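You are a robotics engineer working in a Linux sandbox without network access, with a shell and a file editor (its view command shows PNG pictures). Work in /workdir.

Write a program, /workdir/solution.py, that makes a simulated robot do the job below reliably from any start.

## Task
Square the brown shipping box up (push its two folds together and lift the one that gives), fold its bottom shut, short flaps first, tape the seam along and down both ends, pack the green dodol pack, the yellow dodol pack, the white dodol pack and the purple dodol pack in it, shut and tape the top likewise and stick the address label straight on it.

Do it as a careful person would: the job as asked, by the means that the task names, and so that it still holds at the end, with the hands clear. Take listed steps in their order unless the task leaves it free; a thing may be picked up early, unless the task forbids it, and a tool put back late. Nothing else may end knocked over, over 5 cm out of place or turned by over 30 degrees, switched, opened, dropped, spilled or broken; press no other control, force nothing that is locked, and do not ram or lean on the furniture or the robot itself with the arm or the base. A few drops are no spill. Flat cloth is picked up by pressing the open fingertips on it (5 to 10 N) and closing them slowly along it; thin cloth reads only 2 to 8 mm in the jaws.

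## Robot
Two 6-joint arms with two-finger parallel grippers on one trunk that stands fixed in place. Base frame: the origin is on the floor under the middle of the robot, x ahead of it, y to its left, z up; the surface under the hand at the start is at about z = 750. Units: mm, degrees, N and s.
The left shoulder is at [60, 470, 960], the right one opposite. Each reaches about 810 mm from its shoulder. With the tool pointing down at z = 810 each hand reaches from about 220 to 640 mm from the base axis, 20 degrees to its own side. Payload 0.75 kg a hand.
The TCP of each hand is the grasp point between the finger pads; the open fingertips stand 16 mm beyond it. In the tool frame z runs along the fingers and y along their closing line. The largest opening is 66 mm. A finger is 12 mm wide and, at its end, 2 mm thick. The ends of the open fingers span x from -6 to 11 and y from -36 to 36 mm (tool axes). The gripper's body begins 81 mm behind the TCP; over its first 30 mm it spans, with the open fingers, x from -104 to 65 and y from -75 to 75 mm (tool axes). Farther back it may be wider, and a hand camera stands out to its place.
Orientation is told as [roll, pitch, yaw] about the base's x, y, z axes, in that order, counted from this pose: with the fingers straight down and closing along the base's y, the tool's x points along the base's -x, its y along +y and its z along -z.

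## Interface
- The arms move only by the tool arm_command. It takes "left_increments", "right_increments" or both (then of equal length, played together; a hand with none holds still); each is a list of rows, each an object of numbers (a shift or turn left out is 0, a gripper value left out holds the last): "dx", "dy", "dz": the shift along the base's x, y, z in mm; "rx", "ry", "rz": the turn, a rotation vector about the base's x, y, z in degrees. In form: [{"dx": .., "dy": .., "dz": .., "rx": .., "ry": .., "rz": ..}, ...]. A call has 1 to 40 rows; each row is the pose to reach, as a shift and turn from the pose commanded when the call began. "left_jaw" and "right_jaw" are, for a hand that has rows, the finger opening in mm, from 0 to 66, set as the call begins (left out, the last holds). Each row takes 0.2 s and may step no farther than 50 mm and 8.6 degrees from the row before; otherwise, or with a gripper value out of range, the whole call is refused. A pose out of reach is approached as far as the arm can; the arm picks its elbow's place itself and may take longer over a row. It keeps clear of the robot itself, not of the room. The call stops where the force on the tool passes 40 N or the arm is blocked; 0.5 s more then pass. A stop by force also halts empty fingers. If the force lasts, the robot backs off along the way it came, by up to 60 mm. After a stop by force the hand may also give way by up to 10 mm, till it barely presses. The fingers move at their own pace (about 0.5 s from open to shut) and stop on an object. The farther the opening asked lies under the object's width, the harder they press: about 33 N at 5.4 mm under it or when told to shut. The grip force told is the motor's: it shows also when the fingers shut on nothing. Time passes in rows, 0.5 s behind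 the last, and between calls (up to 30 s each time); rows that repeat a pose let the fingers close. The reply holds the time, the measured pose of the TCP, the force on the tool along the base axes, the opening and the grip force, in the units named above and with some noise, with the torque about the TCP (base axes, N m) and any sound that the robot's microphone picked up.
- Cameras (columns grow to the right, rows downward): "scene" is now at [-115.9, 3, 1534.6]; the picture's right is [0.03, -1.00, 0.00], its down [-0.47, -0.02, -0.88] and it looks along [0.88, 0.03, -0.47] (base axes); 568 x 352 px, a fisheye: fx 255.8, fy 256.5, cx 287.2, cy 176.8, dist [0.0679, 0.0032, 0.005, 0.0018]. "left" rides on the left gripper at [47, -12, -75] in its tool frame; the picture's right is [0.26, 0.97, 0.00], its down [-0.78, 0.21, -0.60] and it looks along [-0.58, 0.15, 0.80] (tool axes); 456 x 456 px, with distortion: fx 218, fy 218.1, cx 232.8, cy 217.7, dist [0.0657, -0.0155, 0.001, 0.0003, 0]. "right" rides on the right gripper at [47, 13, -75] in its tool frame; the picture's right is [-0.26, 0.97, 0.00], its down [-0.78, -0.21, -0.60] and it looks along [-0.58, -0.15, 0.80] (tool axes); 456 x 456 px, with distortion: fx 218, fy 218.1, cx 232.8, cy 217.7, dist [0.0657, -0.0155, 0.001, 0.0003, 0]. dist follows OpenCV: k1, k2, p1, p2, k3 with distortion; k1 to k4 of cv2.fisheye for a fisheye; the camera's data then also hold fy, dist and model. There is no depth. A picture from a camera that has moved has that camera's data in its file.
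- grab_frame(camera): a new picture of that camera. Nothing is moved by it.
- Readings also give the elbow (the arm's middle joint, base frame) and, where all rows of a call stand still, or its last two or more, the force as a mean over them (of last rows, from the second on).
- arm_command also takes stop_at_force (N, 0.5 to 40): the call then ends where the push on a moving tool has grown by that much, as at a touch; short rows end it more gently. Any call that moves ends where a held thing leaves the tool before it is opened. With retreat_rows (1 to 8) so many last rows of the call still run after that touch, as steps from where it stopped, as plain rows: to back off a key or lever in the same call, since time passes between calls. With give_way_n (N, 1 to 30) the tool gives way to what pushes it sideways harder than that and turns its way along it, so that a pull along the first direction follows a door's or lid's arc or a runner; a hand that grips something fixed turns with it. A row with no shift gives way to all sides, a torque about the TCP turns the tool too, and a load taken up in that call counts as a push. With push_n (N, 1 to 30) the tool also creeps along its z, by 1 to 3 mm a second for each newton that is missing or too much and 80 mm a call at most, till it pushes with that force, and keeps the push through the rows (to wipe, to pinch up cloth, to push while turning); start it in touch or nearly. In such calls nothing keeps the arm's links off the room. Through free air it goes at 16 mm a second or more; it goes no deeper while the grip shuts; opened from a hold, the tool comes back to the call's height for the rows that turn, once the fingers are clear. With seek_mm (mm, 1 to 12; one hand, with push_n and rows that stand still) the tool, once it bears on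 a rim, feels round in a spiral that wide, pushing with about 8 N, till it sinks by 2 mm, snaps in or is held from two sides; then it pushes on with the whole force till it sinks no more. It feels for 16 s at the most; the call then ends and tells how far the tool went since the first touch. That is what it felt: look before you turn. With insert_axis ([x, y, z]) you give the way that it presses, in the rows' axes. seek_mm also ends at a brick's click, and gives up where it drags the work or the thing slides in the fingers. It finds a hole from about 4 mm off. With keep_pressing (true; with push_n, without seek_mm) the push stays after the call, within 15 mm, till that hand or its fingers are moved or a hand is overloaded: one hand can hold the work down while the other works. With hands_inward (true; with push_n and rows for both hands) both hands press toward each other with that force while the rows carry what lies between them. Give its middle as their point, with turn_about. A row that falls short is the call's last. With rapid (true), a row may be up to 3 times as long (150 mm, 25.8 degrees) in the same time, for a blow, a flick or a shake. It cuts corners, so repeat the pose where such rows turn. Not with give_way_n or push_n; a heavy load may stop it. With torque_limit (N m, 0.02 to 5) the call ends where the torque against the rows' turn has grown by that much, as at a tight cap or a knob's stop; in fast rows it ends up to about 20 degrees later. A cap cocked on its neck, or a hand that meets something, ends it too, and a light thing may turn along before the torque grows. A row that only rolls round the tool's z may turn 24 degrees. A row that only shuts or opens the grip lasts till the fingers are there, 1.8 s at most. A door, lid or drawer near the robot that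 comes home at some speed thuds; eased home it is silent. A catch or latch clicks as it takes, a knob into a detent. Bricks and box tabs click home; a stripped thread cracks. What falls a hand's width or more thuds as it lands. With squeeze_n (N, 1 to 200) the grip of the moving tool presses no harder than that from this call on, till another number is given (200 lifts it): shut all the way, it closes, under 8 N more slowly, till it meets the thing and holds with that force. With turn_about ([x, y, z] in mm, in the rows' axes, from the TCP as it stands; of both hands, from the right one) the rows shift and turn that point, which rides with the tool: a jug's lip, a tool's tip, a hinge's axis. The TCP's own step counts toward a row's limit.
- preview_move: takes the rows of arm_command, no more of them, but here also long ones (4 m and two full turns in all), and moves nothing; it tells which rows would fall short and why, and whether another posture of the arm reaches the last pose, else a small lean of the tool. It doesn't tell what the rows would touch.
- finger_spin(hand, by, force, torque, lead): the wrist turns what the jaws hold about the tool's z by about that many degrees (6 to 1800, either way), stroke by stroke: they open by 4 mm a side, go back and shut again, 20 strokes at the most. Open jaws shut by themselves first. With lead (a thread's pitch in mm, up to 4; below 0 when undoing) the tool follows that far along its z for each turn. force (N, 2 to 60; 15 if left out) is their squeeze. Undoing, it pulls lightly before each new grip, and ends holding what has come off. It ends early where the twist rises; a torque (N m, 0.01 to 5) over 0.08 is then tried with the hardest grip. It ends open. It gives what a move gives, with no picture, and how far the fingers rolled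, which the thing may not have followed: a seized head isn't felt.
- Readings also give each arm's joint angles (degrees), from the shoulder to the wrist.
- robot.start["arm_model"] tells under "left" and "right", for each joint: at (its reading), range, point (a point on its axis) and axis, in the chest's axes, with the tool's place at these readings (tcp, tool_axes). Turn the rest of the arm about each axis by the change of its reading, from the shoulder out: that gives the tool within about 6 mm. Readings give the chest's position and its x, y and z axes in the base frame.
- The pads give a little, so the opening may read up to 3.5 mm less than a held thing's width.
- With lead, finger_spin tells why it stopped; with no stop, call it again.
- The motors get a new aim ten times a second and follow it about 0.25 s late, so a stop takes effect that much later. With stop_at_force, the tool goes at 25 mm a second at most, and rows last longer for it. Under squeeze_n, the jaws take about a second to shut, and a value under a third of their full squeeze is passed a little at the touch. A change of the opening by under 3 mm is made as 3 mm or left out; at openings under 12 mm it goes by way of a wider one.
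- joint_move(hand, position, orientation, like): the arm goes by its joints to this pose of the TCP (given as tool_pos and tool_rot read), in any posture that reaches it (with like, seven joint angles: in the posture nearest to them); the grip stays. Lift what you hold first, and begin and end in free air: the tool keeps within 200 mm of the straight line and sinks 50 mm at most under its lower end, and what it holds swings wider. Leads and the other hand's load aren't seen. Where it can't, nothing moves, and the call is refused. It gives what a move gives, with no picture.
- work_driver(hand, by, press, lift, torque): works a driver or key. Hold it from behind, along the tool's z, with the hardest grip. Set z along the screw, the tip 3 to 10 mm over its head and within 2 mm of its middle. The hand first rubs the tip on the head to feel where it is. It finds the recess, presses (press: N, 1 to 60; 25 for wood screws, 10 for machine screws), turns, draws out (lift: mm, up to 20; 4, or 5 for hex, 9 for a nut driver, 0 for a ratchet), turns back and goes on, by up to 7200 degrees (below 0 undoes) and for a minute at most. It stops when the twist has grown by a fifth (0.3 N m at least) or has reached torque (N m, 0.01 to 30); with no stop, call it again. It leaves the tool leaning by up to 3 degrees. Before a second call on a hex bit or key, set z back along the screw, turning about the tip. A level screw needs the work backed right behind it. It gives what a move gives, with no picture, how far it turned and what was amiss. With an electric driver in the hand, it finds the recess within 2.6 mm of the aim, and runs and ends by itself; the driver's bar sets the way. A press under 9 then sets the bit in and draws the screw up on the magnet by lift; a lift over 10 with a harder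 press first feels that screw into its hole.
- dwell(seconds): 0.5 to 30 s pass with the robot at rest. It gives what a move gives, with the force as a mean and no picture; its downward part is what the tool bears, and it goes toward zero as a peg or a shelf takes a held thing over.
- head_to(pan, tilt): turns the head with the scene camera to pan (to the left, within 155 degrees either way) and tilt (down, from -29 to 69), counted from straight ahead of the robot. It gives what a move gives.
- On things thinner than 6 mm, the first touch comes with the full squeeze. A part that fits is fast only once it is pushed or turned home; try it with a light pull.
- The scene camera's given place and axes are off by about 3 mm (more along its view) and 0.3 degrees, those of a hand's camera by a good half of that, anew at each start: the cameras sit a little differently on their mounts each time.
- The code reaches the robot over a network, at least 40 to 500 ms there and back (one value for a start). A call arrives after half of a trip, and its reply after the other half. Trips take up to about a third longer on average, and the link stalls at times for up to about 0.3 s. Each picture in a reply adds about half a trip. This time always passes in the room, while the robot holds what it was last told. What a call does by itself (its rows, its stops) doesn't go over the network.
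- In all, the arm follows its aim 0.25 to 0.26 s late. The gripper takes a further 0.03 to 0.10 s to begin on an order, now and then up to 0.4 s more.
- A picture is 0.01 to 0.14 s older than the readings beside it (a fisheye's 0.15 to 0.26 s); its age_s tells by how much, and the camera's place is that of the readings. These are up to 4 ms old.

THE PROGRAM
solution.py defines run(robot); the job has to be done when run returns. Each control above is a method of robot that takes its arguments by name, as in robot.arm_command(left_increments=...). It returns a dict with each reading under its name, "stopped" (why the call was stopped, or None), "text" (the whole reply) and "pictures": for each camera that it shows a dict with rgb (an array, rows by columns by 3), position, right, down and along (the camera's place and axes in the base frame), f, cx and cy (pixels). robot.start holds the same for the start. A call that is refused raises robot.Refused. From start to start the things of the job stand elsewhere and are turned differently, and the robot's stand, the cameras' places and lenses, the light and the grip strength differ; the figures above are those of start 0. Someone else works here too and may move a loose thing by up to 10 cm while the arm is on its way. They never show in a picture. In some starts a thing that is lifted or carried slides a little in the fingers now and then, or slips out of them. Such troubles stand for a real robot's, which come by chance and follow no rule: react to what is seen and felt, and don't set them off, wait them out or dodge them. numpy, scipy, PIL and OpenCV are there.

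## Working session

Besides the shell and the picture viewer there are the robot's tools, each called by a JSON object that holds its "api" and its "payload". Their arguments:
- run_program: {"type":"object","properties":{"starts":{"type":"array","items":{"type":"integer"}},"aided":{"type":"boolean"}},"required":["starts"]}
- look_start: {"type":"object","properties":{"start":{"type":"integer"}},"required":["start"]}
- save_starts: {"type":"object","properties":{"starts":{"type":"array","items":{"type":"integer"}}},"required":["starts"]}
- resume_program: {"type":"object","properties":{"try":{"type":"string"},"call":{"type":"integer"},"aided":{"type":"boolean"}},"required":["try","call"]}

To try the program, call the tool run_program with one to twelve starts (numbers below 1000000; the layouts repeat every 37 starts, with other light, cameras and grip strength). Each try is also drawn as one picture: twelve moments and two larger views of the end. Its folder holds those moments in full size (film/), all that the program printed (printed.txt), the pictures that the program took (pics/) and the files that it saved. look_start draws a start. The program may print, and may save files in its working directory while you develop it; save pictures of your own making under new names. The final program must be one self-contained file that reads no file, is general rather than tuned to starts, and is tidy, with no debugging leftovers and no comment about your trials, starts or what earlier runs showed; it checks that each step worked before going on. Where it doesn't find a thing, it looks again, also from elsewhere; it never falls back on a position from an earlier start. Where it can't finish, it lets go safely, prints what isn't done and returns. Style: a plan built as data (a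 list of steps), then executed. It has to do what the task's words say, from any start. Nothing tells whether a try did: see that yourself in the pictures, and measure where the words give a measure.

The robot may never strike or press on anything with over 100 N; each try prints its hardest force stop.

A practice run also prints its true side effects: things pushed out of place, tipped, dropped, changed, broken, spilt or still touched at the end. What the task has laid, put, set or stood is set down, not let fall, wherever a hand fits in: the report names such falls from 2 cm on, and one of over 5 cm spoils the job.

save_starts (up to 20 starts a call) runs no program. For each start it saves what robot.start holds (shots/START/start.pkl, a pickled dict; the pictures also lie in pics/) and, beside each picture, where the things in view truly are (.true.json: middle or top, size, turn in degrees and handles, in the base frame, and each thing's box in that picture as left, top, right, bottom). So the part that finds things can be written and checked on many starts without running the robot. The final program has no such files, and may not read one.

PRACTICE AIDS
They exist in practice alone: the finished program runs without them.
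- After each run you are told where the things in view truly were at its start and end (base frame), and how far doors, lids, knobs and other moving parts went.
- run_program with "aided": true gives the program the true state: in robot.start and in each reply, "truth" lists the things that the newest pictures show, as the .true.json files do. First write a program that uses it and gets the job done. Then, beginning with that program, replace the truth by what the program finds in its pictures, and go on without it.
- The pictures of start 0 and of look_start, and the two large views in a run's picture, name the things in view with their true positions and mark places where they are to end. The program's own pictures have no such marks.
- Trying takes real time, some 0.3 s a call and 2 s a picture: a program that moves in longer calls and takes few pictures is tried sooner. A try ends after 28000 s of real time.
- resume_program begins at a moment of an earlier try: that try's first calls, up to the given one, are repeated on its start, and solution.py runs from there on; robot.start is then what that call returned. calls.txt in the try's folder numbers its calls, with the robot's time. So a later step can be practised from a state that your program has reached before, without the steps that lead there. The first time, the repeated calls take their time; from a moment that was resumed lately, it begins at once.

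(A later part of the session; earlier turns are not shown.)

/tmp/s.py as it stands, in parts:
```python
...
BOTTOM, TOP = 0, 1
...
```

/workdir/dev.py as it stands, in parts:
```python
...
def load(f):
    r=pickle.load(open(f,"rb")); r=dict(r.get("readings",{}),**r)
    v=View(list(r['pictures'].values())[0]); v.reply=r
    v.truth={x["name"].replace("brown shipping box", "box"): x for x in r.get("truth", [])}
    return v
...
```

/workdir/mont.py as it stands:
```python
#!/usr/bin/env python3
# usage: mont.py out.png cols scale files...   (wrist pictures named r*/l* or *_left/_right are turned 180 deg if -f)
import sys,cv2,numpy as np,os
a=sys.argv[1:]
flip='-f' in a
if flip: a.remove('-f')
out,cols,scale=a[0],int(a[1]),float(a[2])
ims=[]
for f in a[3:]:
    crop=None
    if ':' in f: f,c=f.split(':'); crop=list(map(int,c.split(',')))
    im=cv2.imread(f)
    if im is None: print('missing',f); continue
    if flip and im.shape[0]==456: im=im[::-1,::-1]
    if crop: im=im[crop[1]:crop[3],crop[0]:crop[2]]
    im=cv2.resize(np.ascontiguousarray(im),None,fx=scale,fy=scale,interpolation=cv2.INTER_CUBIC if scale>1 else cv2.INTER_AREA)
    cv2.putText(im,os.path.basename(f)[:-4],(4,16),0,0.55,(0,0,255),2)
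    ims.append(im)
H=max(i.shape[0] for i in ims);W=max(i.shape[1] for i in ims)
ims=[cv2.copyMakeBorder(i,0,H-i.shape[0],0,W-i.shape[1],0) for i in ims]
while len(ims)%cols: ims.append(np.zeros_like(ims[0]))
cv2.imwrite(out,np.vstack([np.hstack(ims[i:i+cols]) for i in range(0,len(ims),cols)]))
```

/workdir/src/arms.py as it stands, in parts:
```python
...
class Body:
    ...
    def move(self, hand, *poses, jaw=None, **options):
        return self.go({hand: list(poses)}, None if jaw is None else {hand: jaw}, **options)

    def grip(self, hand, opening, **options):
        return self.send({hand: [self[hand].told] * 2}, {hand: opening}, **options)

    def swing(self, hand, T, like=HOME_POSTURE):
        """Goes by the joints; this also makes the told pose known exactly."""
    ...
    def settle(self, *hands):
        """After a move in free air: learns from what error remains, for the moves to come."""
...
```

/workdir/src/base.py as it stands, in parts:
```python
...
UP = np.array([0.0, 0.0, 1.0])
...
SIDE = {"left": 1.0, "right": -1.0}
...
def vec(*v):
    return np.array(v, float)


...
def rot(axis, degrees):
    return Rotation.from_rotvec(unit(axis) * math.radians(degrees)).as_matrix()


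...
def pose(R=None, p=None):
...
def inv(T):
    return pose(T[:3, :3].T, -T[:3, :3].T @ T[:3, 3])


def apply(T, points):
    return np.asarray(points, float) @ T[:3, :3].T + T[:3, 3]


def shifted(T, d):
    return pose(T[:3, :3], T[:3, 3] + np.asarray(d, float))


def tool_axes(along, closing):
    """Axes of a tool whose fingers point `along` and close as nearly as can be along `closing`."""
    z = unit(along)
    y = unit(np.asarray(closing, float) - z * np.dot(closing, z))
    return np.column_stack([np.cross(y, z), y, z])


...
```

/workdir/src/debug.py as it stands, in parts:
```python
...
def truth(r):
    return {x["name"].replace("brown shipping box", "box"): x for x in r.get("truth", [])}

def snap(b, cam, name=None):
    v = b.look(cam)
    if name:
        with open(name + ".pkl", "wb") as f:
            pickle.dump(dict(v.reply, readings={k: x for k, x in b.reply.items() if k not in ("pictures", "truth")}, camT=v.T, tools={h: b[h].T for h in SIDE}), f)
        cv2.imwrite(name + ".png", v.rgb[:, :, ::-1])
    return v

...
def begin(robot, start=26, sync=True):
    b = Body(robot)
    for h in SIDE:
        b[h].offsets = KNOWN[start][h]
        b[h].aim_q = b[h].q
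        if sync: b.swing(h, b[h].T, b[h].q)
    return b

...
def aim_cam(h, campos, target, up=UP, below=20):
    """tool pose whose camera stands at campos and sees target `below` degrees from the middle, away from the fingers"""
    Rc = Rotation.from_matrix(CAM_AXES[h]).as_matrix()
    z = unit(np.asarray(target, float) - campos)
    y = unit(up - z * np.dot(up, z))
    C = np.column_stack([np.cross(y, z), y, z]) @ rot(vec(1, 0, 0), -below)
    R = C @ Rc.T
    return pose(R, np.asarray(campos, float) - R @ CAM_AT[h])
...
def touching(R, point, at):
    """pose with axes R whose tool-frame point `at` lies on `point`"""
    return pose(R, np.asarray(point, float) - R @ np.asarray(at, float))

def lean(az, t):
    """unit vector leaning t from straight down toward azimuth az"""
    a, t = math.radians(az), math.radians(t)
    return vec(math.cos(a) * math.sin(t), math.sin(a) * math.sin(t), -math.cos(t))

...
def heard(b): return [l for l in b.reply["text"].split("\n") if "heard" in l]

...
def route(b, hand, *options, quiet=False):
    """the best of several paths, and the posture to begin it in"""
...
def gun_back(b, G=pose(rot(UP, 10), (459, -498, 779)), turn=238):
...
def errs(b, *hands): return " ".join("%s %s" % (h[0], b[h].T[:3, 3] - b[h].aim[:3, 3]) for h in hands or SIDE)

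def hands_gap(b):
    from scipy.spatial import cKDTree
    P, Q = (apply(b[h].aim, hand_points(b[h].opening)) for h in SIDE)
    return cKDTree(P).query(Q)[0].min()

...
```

View /workdir/v/a.png

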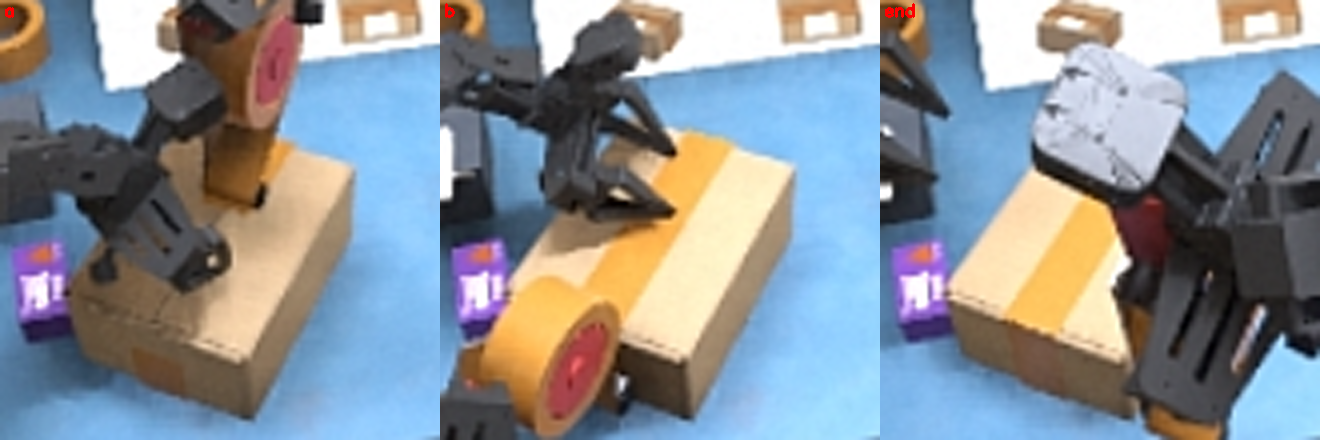

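```bash
cd /workdir
python3 - <<'E'
import json,glob
for f in glob.glob('shots/26/pics/*scene*.true.json'):
    for x in json.load(open(f)):
        if 'label' in x['name']: print(x)
E
ls runs/055_start26/film | tr '\n' ' '; grep -rl "label" runs/*/printed.txt | head; ls runs/00[1-5]*/*.png | head -40 | tr '\n' ' '
```

```text
00_1048s.png 01_1048s.png 02_1049s.png 03_1049s.png 04_1051s.png 05_1055s.png 06_1055s.png 07_1080s.png 08_1095s.png 09_1124s.png 10_1139s.png 11_1140s.png runs/004_start3/printed.txt
runs/005_start3/printed.txt
runs/011_start26/printed.txt
runs/027_start26/printed.txt
runs/029_start26/printed.txt
runs/004_start3/film.png runs/004_start3/l0.png runs/004_start3/l1.png runs/004_start3/l2.png runs/004_start3/l3.png runs/004_start3/l4.png runs/004_start3/l5.png runs/004_start3/r0.png runs/004_start3/r1.png runs/004_start3/r2.png runs/004_start3/r3.png runs/004_start3/r4.png runs/004_start3/r5.png runs/004_start3/r6.png runs/004_start3/s0.png runs/005_start3/b0.png runs/005_start3/b1.png runs/005_start3/b2.png runs/005_start3/b3.png runs/005_start3/b4.png runs/005_start3/film.png runs/005_start3/r0.png runs/005_start3/r1.png runs/005_start3/r2.png runs/005_start3/r3.png runs/005_start3/r4.png runs/005_start3/r5.png runs/005_start3/r6.png runs/005_start3/r7.png runs/005_start3/r8.png runs/005_start3/r9.png Traceback (most recent call last):
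  File "<stdin>", line 4, in <module>
TypeError: string indices must be integers, not 'str'
```

View /workdir/runs/055_start26/film.png

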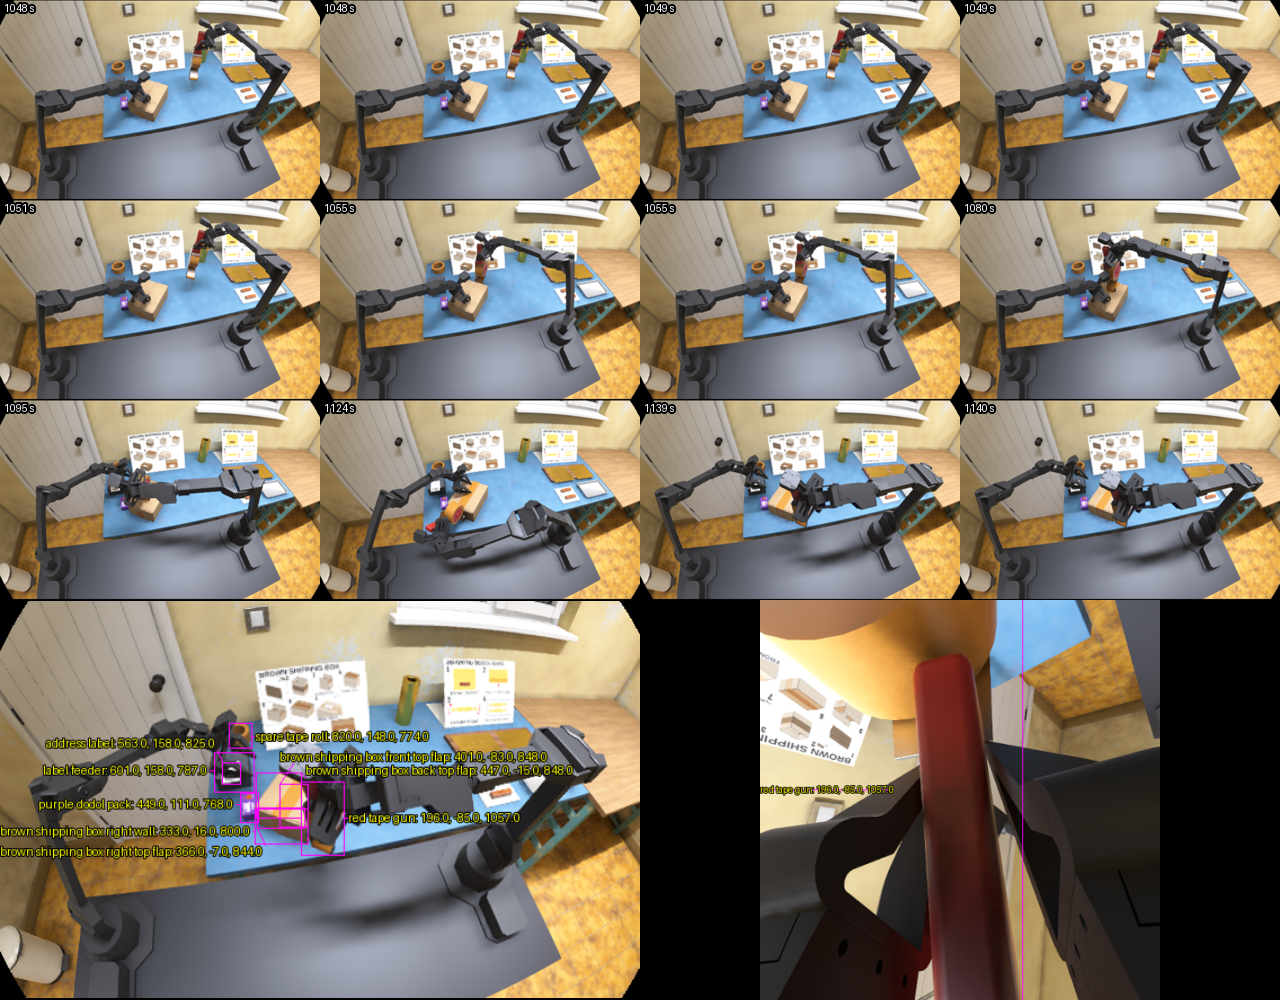

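```bash
cd /workdir; cat > exp/e46.py <<'E'

def run(robot):
    b = begin(robot, sync=False)
    R, L = b["right"], b["left"]
    R.load = (0.4, vec(50, 0, 45))
    for h in SIDE: b.swing(h, b[h].T, b[h].q)
    S = pose(rot(UP, -35.4), (424, -49, 851.5))
    gun_back(b)
    T = aim_cam("right", apply(S, (190, -40, 70)), apply(S, (113, 0, -30)), up=S[:3, 0] * -1 + UP, below=-10)
    b.swing("right", shifted(T, (0, -50, 100))); b.move("right", T); snap(b, "right", "far")
    b.move("right", shifted(T, (0, -150, 150)))
    T = aim_cam("left", apply(S, (-200, 20, 70)), apply(S, (-113, 0, -30)), up=S[:3, 0] + UP, below=-10)
    b.move("left", shifted(L.aim, (-50, 50, 60)))
    b.swing("left", shifted(T, (0, 50, 100))); b.move("left", T); snap(b, "left", "near")
    b.move("left", shifted(T, (0, 100, 100)))
    def label(tag):
        for cam in ("scene", "left"): v = snap(b, cam, tag + cam)
        for r in (v.reply,):
            x = truth(r).get("address label")
            print(tag, L.opening, heard(b), x and {k: x[k] for k in x if k not in ("name", "box")}, "in tool", x and apply(inv(L.T), x["centre"]))
    def hand(F, tip, pitch, flip): return F @ touching(tool_axes(lean(0, 90 - pitch), (0, 0, flip)), tip, (3.5, 0, 16))
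    F = pose(None, (518, 158, 825))
    opts = [[hand(F, (-40, 0, 18), 20, f), hand(F, (12, 0, 0), 20, f), hand(F, (12, 0, 25), 10, f), hand(F, (-10, 0, 90), 10, f), hand(F, (-60, 0, 120), 20, f), hand(S, (-22, -25, 90), 30, f), hand(S, (-22, -25, 39), 30, f), hand(S, (-32, -25, 4), 33, f)] for f in (1, -1)]
    path, q = route(b, "left", *opts)
    print("camera side", path[0][:3, 0])
    b.swing("left", shifted(path[0], (0, 0, 80)), q); b.move("left", path[0], jaw=24); b.settle("left"); label("pre")
    b.move("left", path[1], step=8); label("at")
    b.grip("left", 0); label("pinch")
    b.move("left", path[2], step=5); label("up")
    b.move("left", path[3], step=8); label("off")
    b.move("left", path[4], path[5], step=20); label("over")
E
./mk.sh src/base.py src/cam.py src/boxmodel.py src/arms.py src/clear.py src/debug.py exp/e46.py; python3 dry.py runs/055_start26/end.pkl | cut -c1-170; tail -1 runs/055_start26/calls.txt
```

```text
built
left option 0 score 19 [  55.7   35.2  112.6 -108.9   55.1   57.5] [ 67.5  36.   94.3 -95.8  26.6  25.3] min|q5| 27
camera side [0. 1. 0.]
pre 24.0 [] {'centre': [563.0, 158.0, 825.0], 'size': [60.0, 90.0, 0.0], 'yaw': -90.0, 'tilt': 0, 'foot_top_z': [824.0, 826.0]} in tool [  8.    3.7 103. ]
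at 24.0 [] {'centre': [563.0, 158.0, 825.0], 'size': [60.0, 90.0, 0.0], 'yaw': -90.0, 'tilt': 0, 'foot_top_z': [824.0, 826.0]} in tool [ 7.5  1.9 45.4]
pinch 0.0 [] {'centre': [563.0, 158.0, 825.0], 'size': [60.0, 90.0, 0.0], 'yaw': -90.0, 'tilt': 0, 'foot_top_z': [824.0, 826.0]} in tool [ 7.5  1.9 45.4]
up 0.0 [] {'centre': [563.0, 158.0, 825.0], 'size': [60.0, 90.0, 0.0], 'yaw': -90.0, 'tilt': 0, 'foot_top_z': [824.0, 826.0]} in tool [  5.  -23.4  54.4]
off 0.0 [] {'centre': [563.0, 158.0, 825.0], 'size': [60.0, 90.0, 0.0], 'yaw': -90.0, 'tilt': 0, 'foot_top_z': [824.0, 826.0]} in tool [   8.9 -101.3   88.2]
over 0.0 [] {'centre': [563.0, 158.0, 825.0], 'size': [60.0, 90.0, 0.0], 'yaw': -90.0, 'tilt': 0, 'foot_top_z': [824.0, 826.0]} in tool [ 285.2 -104.2   84.4]
dry ok, t 1193.6999999999998
441 1139.2 s grab_frame
```

{"api": "resume_program", "payload": {"try": "055_start26", "call": 441, "aided": true}}

```text
start 26: the program ran to its end; ended at 1208 s after 37 calls; force stops 0; side effects: order label is still touched; picture: runs/056_start26/film.png
truly, at the start (base frame, mm): brown shipping box middle [440.0, -97.0, 752.0], turned -90.0 degrees; green dodol pack middle [346.0, 207.0, 768.0], turned -170.0 degrees; brown shipping box inside top [398.0, -97.0, 833.0], turned -90.0 degrees; yellow dodol pack middle [330.0, 98.0, 768.0], turned 0.0 degrees; white dodol pack middle [467.0, 196.0, 768.0], turned -100.0 degrees; purple dodol pack middle [448.0, 98.0, 768.0], turned 6.0 degrees; address label middle [563.0, 158.0, 825.0], turned -90.0 degrees; brown shipping box left bottom flap middle [355.0, -67.0, 758.0], turned to 0.0 degrees (shut 90.0, open 0.0); brown shipping box front bottom flap middle [351.0, -97.0, 752.0], turned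 to 0.0 degrees (shut 90.0, open 0.0); brown shipping box left wall middle [440.0, -67.0, 758.0], turned to 2.0 degrees (shut 90.0, open 0.0); brown shipping box back bottom flap middle [351.0, -257.0, 761.0], turned to 0.0 degrees (shut 90.0, open 0.0); brown shipping box back wall middle [440.0, -257.0, 761.0], turned to 178.0 degrees (shut 90.0, open 0.0); brown shipping box left top flap middle [525.0, -67.0, 758.0], turned to 0.0 degrees (shut 90.0, open 0.0); brown shipping box front top flap middle [529.0, -97.0, 752.0], turned to 0.0 degrees (shut 90.0, open 0.0); brown shipping box back top flap middle [529.0, -257.0, 761.0], turned to 0.0 degrees (shut 90.0, open 0.0); label feeder middle [601.0, 158.0, 787.0], turned -90.0 degrees
truly, at the end (base frame, mm): brown shipping box middle [378.0, -116.0, 800.0], turned 144.0 degrees; purple dodol pack middle [449.0, 111.0, 768.0], turned 2.0 degrees; address label middle [416.0, -70.0, 920.0], turned -125.0 degrees; brown shipping box front top flap middle [401.0, -83.0, 848.0], turned to 90.3 degrees (shut 90.0, open 0.0); brown shipping box back top flap middle [448.0, -15.0, 848.0], turned to 90.3 degrees (shut 90.0, open 0.0); brown shipping box left top flap middle [482.0, -91.0, 844.0], turned to 90.0 degrees (shut 90.0, open 0.0); brown shipping box right wall middle [334.0, 16.0, 800.0], turned to 89.4 degrees (shut 90.0, open 0.0); brown shipping box left wall middle [516.0, -114.0, 800.0], turned to 89.4 degrees (shut 90.0, open 0.0); red tape gun middle [457.0, -501.0, 779.0], turned 9.0 degrees; shipping box leaflet middle [819.0, -177.0, 883.0], turned -90.0 degrees; label feeder middle [601.0, 158.0, 787.0], turned -90.0 degrees; gold foil roll middle [800.0, -567.0, 855.0], turned 90.0 degrees
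truly, parts that move: brown shipping box left bottom flap turns from 90 (shut) to 0 (open) degrees: 0 at the start, 0 to 0 on the way, 0 at the end; brown shipping box front bottom flap turns from 90 (shut) to 0 (open) degrees: 0 at the start, 0 to 0 on the way, 0 at the end; brown shipping box left wall turns from 90 (shut) to 0 (open) degrees: 2 at the start, 2 to 89.4 on the way, 89.4 at the end; brown shipping box back bottom flap turns from 90 (shut) to 0 (open) degrees: 0 at the start, 0 to 90 on the way, 90 at the end; brown shipping box back wall turns from 90 (shut) to 0 (open) degrees: 178 at the start, 90.6 to 178 on the way, 90.6 at the end; brown shipping box left top flap turns from 90 (shut) to 0 (open) degrees: 0 at the start, 0 to 90 on the way, 90 at the end; brown shipping box front top flap turns from 90 (shut) to 0 (open) degrees: 0 at the start, 0 to 90.3 on the way, 90.3 at the end; brown shipping box back top flap turns from 90 (shut) to 0 (open) degrees: 0 at the start, 0 to 90.3 on the way, 90.3 at the end
left option 0 score 19 [  55.7   35.2  112.6 -108.9   55.1   57.5] [ 67.5  36.   94.3 -95.8  26.6  25.3] min|q5| 27
camera side [0. 1. 0.]
pre 24.2 [] {'centre': [563.0, 158.0, 825.0], 'size': [60.0, 90.0, 0.0], 'yaw': -90.0, 'tilt': 0, 'foot_top_z': [824.0, 826.0]} in tool [  3.   10.5 104.1]
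at 24.2 [] {'centre': [563.0, 158.0, 825.0], 'size': [60.0, 90.0, 0.0], 'yaw': -90.0, 'tilt': 0, 'foot_top_z': [824.0, 826.0]} in tool [ 8.6  6.8 50.7]
pinch 0.3 [] {'centre': [564.0, 158.0, 831.0], 'size': [60.0, 90.0, 0.0], 'yaw': -90.0, 'tilt': 0, 'foot_top_z': [825.0, 836.0]} in tool [ 8.8 10.1 48.9]
up 0.0 [] {'centre': [562.0, 163.0, 840.0], 'size': [60.0, 90.0, 0.0], 'yaw': -89.0, 'tilt': 18, 'foot_top_z': [826.0, 854.0]} in tool [ 9.4 -5.4 49.8]
off 0.0 [] {'centre': [540.0, 163.0, 906.0], 'size': [60.0, 90.0, 0.0], 'yaw': -89.0, 'tilt': 18, 'foot_top_z': [892.0, 919.0]} in tool [ 9.4 -4.8 50.5]
over 0.0 [] {'centre': [416.0, -70.0, 920.0], 'size': [60.0, 90.0, 0.0], 'yaw': -125.0, 'tilt': 37, 'foot_top_z': [893.0, 947.0]} in tool [ 7.1 -3.6 51.6]
```

```bash
cd /workdir; R=runs/056_start26; python3 mont.py v/a.png 4 0.75 -f $R/far.png $R/near.png $R/preleft.png $R/atleft.png $R/pinchleft.png $R/upleft.png $R/offleft.png $R/overleft.png
```

```text
(no output)
```

View /workdir/v/a.png

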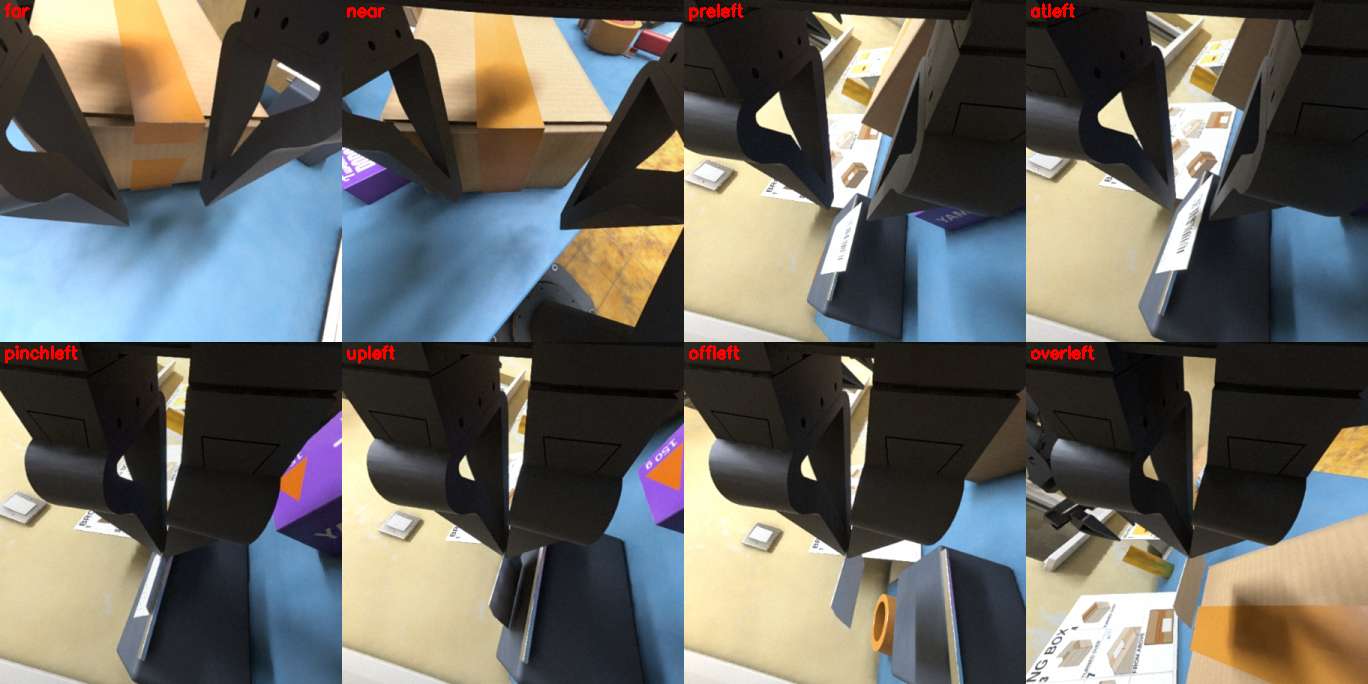

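```bash
cd /workdir
cat > exp/e47.py <<'E'

def run(robot):
    b = begin(robot, sync=False)
    R, L = b["right"], b["left"]
    for h in SIDE: b.swing(h, b[h].T, b[h].q)
    S = pose(rot(UP, -35.4), (424, -49, 851.5))
    def label(tag, *cams):
        for cam in cams or ("left",): v = snap(b, cam, tag + cam)
        x = truth(v.reply).get("address label")
        print(tag, L.opening, heard(b), errs(b), x and (apply(inv(S), x["centre"]), x["yaw"], x["tilt"], x["foot_top_z"]))
    def hand(tip, pitch): return S @ touching(tool_axes(lean(0, 90 - pitch), (0, 0, 1)), tip, (3.5, 0, 16))
    def press(x, z, f=0): return S @ touching(tool_axes(lean(90, 20), (0, 1, 0)) if 0 else rot((1, 0, 0), 0) @ tool_axes((0, 0, -1), (0, 1, 0)), (x, -25, z), (3.5, 0, 16)), -f * UP
    path, q = route(b, "right", [press(35, 90), press(35, 0), press(-40, 0)])
    b.move("left", hand((-18, -25, 60), 30), step=10); b.settle("left")
    b.move("left", hand((-18, -25, 44), 30), step=4); label("touch")
    b.move("left", hand((-26, -25, 28), 28), hand((-31, -25, 14), 27), hand((-33, -25, 5), 27), step=4); label("low")
    b.swing("right", shifted(path[0][0], (0, -60, 60)), q); b.move("right", path[0], jaw=36); b.settle("right"); label("see", "right")
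    b.move("right", press(33, 12)); b.move("right", press(33, 0), press(33, 0, 8), step=4); print("gap", hands_gap(b)); label("press", "right")
    b.move("right", press(15, 0, 8), step=4); print("gap", hands_gap(b))
    b.move("left", hand((-33, -25, 9), 27), jaw=12, hold=3); label("open", "right", "left")
    b.move("left", hand((-55, -25, 9), 27), step=3); label("back", "right", "left")
    b.move("left", hand((-100, 0, 40), 27), hand((-140, 120, 120), 27), step=15)
    b.move("right", press(-38, 0, 8), step=4); b.move("right", press(-38, 70), press(20, 90)); label("done", "scene", "right")
E
./mk.sh src/base.py src/cam.py src/boxmodel.py src/arms.py src/clear.py src/debug.py exp/e47.py; python3 dry.py runs/056_start26/overleft.pkl | cut -c1-120; tail -1 runs/056_start26/calls.txt
```

```text
built
right option 0 score 18 [44.8 39.4 49.8  0.  90.7 80.2] [52.8 40.6 65.2  0.  74.2 88.2] min|q5| 74
touch 0.0 [] l [0.9 1.1 2.5] r [ 0.4  0.2 15.3] (array([  5.6, -21.8,  68.5]), -125.0, 37, [893.0, 947.0])
low 0.0 [] l [-0.9 -0.   3.7] r [ 0.4  0.2 15.3] (array([  5.6, -21.8,  68.5]), -125.0, 37, [893.0, 947.0])
see 0.0 [] l [-0.9 -0.   3.7] r [ 1.6  5.1 10.1] (array([  5.6, -21.8,  68.5]), -125.0, 37, [893.0, 947.0])
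gap 51.53491827153686
press 0.0 [] l [-0.9 -0.   3.7] r [-1.8  1.6 -1.6] (array([  5.6, -21.8,  68.5]), -125.0, 37, [893.0, 947.0])
gap 33.53632027085966
open 12.0 [] l [-0.4 -1.7 18.9] r [-0.3  3.2 12.3] (array([  5.6, -21.8,  68.5]), -125.0, 37, [893.0, 947.0])
back 12.0 [] l [ 0.1 -2.9 26.9] r [-0.3  3.2 12.3] (array([  5.6, -21.8,  68.5]), -125.0, 37, [893.0, 947.0])
done 12.0 [] l [-0.6  2.3 12.3] r [ 2.5  1.  10. ] (array([  5.6, -21.8,  68.5]), -125.0, 37, [893.0, 947.0])
dry ok, t 1237.8
478 1207.7 s grab_frame
```

{"api": "resume_program", "payload": {"try": "056_start26", "call": 478, "aided": true}}

```text
start 26: the program ran to its end; ended at 1246 s after 25 calls; force stops 0; side effects: none; picture: runs/057_start26/film.png
truly, at the start (base frame, mm): brown shipping box middle [440.0, -97.0, 752.0], turned -90.0 degrees; green dodol pack middle [346.0, 207.0, 768.0], turned -170.0 degrees; brown shipping box inside top [398.0, -97.0, 833.0], turned -90.0 degrees; yellow dodol pack middle [330.0, 98.0, 768.0], turned 0.0 degrees; white dodol pack middle [467.0, 196.0, 768.0], turned -100.0 degrees; purple dodol pack middle [448.0, 98.0, 768.0], turned 6.0 degrees; address label middle [563.0, 158.0, 825.0], turned -90.0 degrees; brown shipping box left bottom flap middle [355.0, -67.0, 758.0], turned to 0.0 degrees (shut 90.0, open 0.0); brown shipping box front bottom flap middle [351.0, -97.0, 752.0], turned to 0.0 degrees (shut 90.0, open 0.0); brown shipping box left wall middle [440.0, -67.0, 758.0], turned to 2.0 degrees (shut 90.0, open 0.0); brown shipping box back bottom flap middle [351.0, -257.0, 761.0], turned to 0.0 degrees (shut 90.0, open 0.0); brown shipping box back wall middle [440.0, -257.0, 761.0], turned to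 178.0 degrees (shut 90.0, open 0.0); brown shipping box left top flap middle [525.0, -67.0, 758.0], turned to 0.0 degrees (shut 90.0, open 0.0); brown shipping box front top flap middle [529.0, -97.0, 752.0], turned to 0.0 degrees (shut 90.0, open 0.0); brown shipping box back top flap middle [529.0, -257.0, 761.0], turned to 0.0 degrees (shut 90.0, open 0.0); label feeder middle [601.0, 158.0, 787.0], turned -90.0 degrees
truly, at the end (base frame, mm): brown shipping box middle [366.0, -108.0, 800.0], turned 143.0 degrees; purple dodol pack middle [449.0, 111.0, 768.0], turned 2.0 degrees; address label middle [404.0, -58.0, 850.0], turned -126.0 degrees; brown shipping box front top flap middle [391.0, -75.0, 848.0], turned to 90.2 degrees (shut 90.0, open 0.0); brown shipping box left top flap middle [472.0, -85.0, 844.0], turned to 89.9 degrees (shut 90.0, open 0.0); brown shipping box back top flap middle [440.0, -9.0, 848.0], turned to 90.2 degrees (shut 90.0, open 0.0); brown shipping box right top flap middle [359.0, 1.0, 844.0], turned to 89.9 degrees (shut 90.0, open 0.0); brown shipping box left wall middle [505.0, -109.0, 800.0], turned to 89.5 degrees (shut 90.0, open 0.0); brown shipping box back wall middle [464.0, 24.0, 800.0], turned to 90.5 degrees (shut 90.0, open 0.0); brown shipping box right wall middle [326.0, 25.0, 800.0], turned to 89.5 degrees (shut 90.0, open 0.0); label feeder middle [601.0, 158.0, 787.0], turned -90.0 degrees; shipping box leaflet middle [819.0, -177.0, 883.0], turned -90.0 degrees; red tape gun middle [457.0, -501.0, 779.0], turned 9.0 degrees
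truly, parts that move: brown shipping box left bottom flap turns from 90 (shut) to 0 (open) degrees: 0 at the start, 0 to 0 on the way, 0 at the end; brown shipping box front bottom flap turns from 90 (shut) to 0 (open) degrees: 0 at the start, 0 to 0 on the way, 0 at the end; brown shipping box left wall turns from 90 (shut) to 0 (open) degrees: 2 at the start, 2 to 89.5 on the way, 89.5 at the end; brown shipping box back bottom flap turns from 90 (shut) to 0 (open) degrees: 0 at the start, 0 to 0 on the way, 0 at the end; brown shipping box back wall turns from 90 (shut) to 0 (open) degrees: 178 at the start, 90.5 to 178 on the way, 90.5 at the end; brown shipping box left top flap turns from 90 (shut) to 0 (open) degrees: 0 at the start, 0 to 89.9 on the way, 89.9 at the end; brown shipping box front top flap turns from 90 (shut) to 0 (open) degrees: 0 at the start, 0 to 90.3 on the way, 90.2 at the end; brown shipping box back top flap turns from 90 (shut) to 0 (open) degrees: 0 at the start, 0 to 90.3 on the way, 90.2 at the end
right option 0 score 18 [44.8 39.4 49.8  0.  90.7 80.2] [52.8 40.6 65.2  0.  74.2 88.2] min|q5| 74
touch 0.0 [] l [-0.3  1.2 -0.8] r [-0.   0.3  0.7] (array([ 10.3, -19.7,  23.5]), -125.0, 35, [850.0, 901.0])
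low 0.0 [] l [0.7 0.9 2. ] r [0.3 0.1 1.3] (array([  2.5, -19.1,   5.5]), -124.0, 3, [850.0, 865.0])
see 0.0 [] l [0.6 1.2 1.6] r [-2.   1.6  1.9] (array([  1.7, -19.6,   5.5]), -124.0, 0, [850.0, 865.0])
gap 51.53491827153686
press 0.0 [] l [0.7 1.2 1.5] r [-1.2 -0.1  1.1] (array([  1.7, -19.6,   5.5]), -124.0, 0, [849.0, 865.0])
gap 33.53632027085966
open 11.8 [] l [-0.4  1.5 -4.2] r [ 7.9 -6.2  1.1] (array([ -0.5, -20. ,   1.5]), -124.0, 0, [849.0, 856.0])
back 12.1 [] l [-0.2  0.2  1.6] r [ 5.6 -5.   1.1] (array([ -1.1, -19.2,  -1.5]), -124.0, 0, [850.0, 851.0])
done 12.1 [] l [-0.9  1.6 -1.6] r [ 0.4 -1.1  1.2] (array([-11.1, -18.9,  -1.5]), -126.0, 0, [850.0, 850.0])
```

```bash
cd /workdir; R=runs/057_start26; python3 mont.py v/a.png 4 0.75 -f $R/touchleft.png $R/lowleft.png $R/seeright.png $R/pressright.png $R/openright.png $R/backright.png $R/doneright.png $R/donescene.png:160,60,400,300
```

```text
(no output)
```

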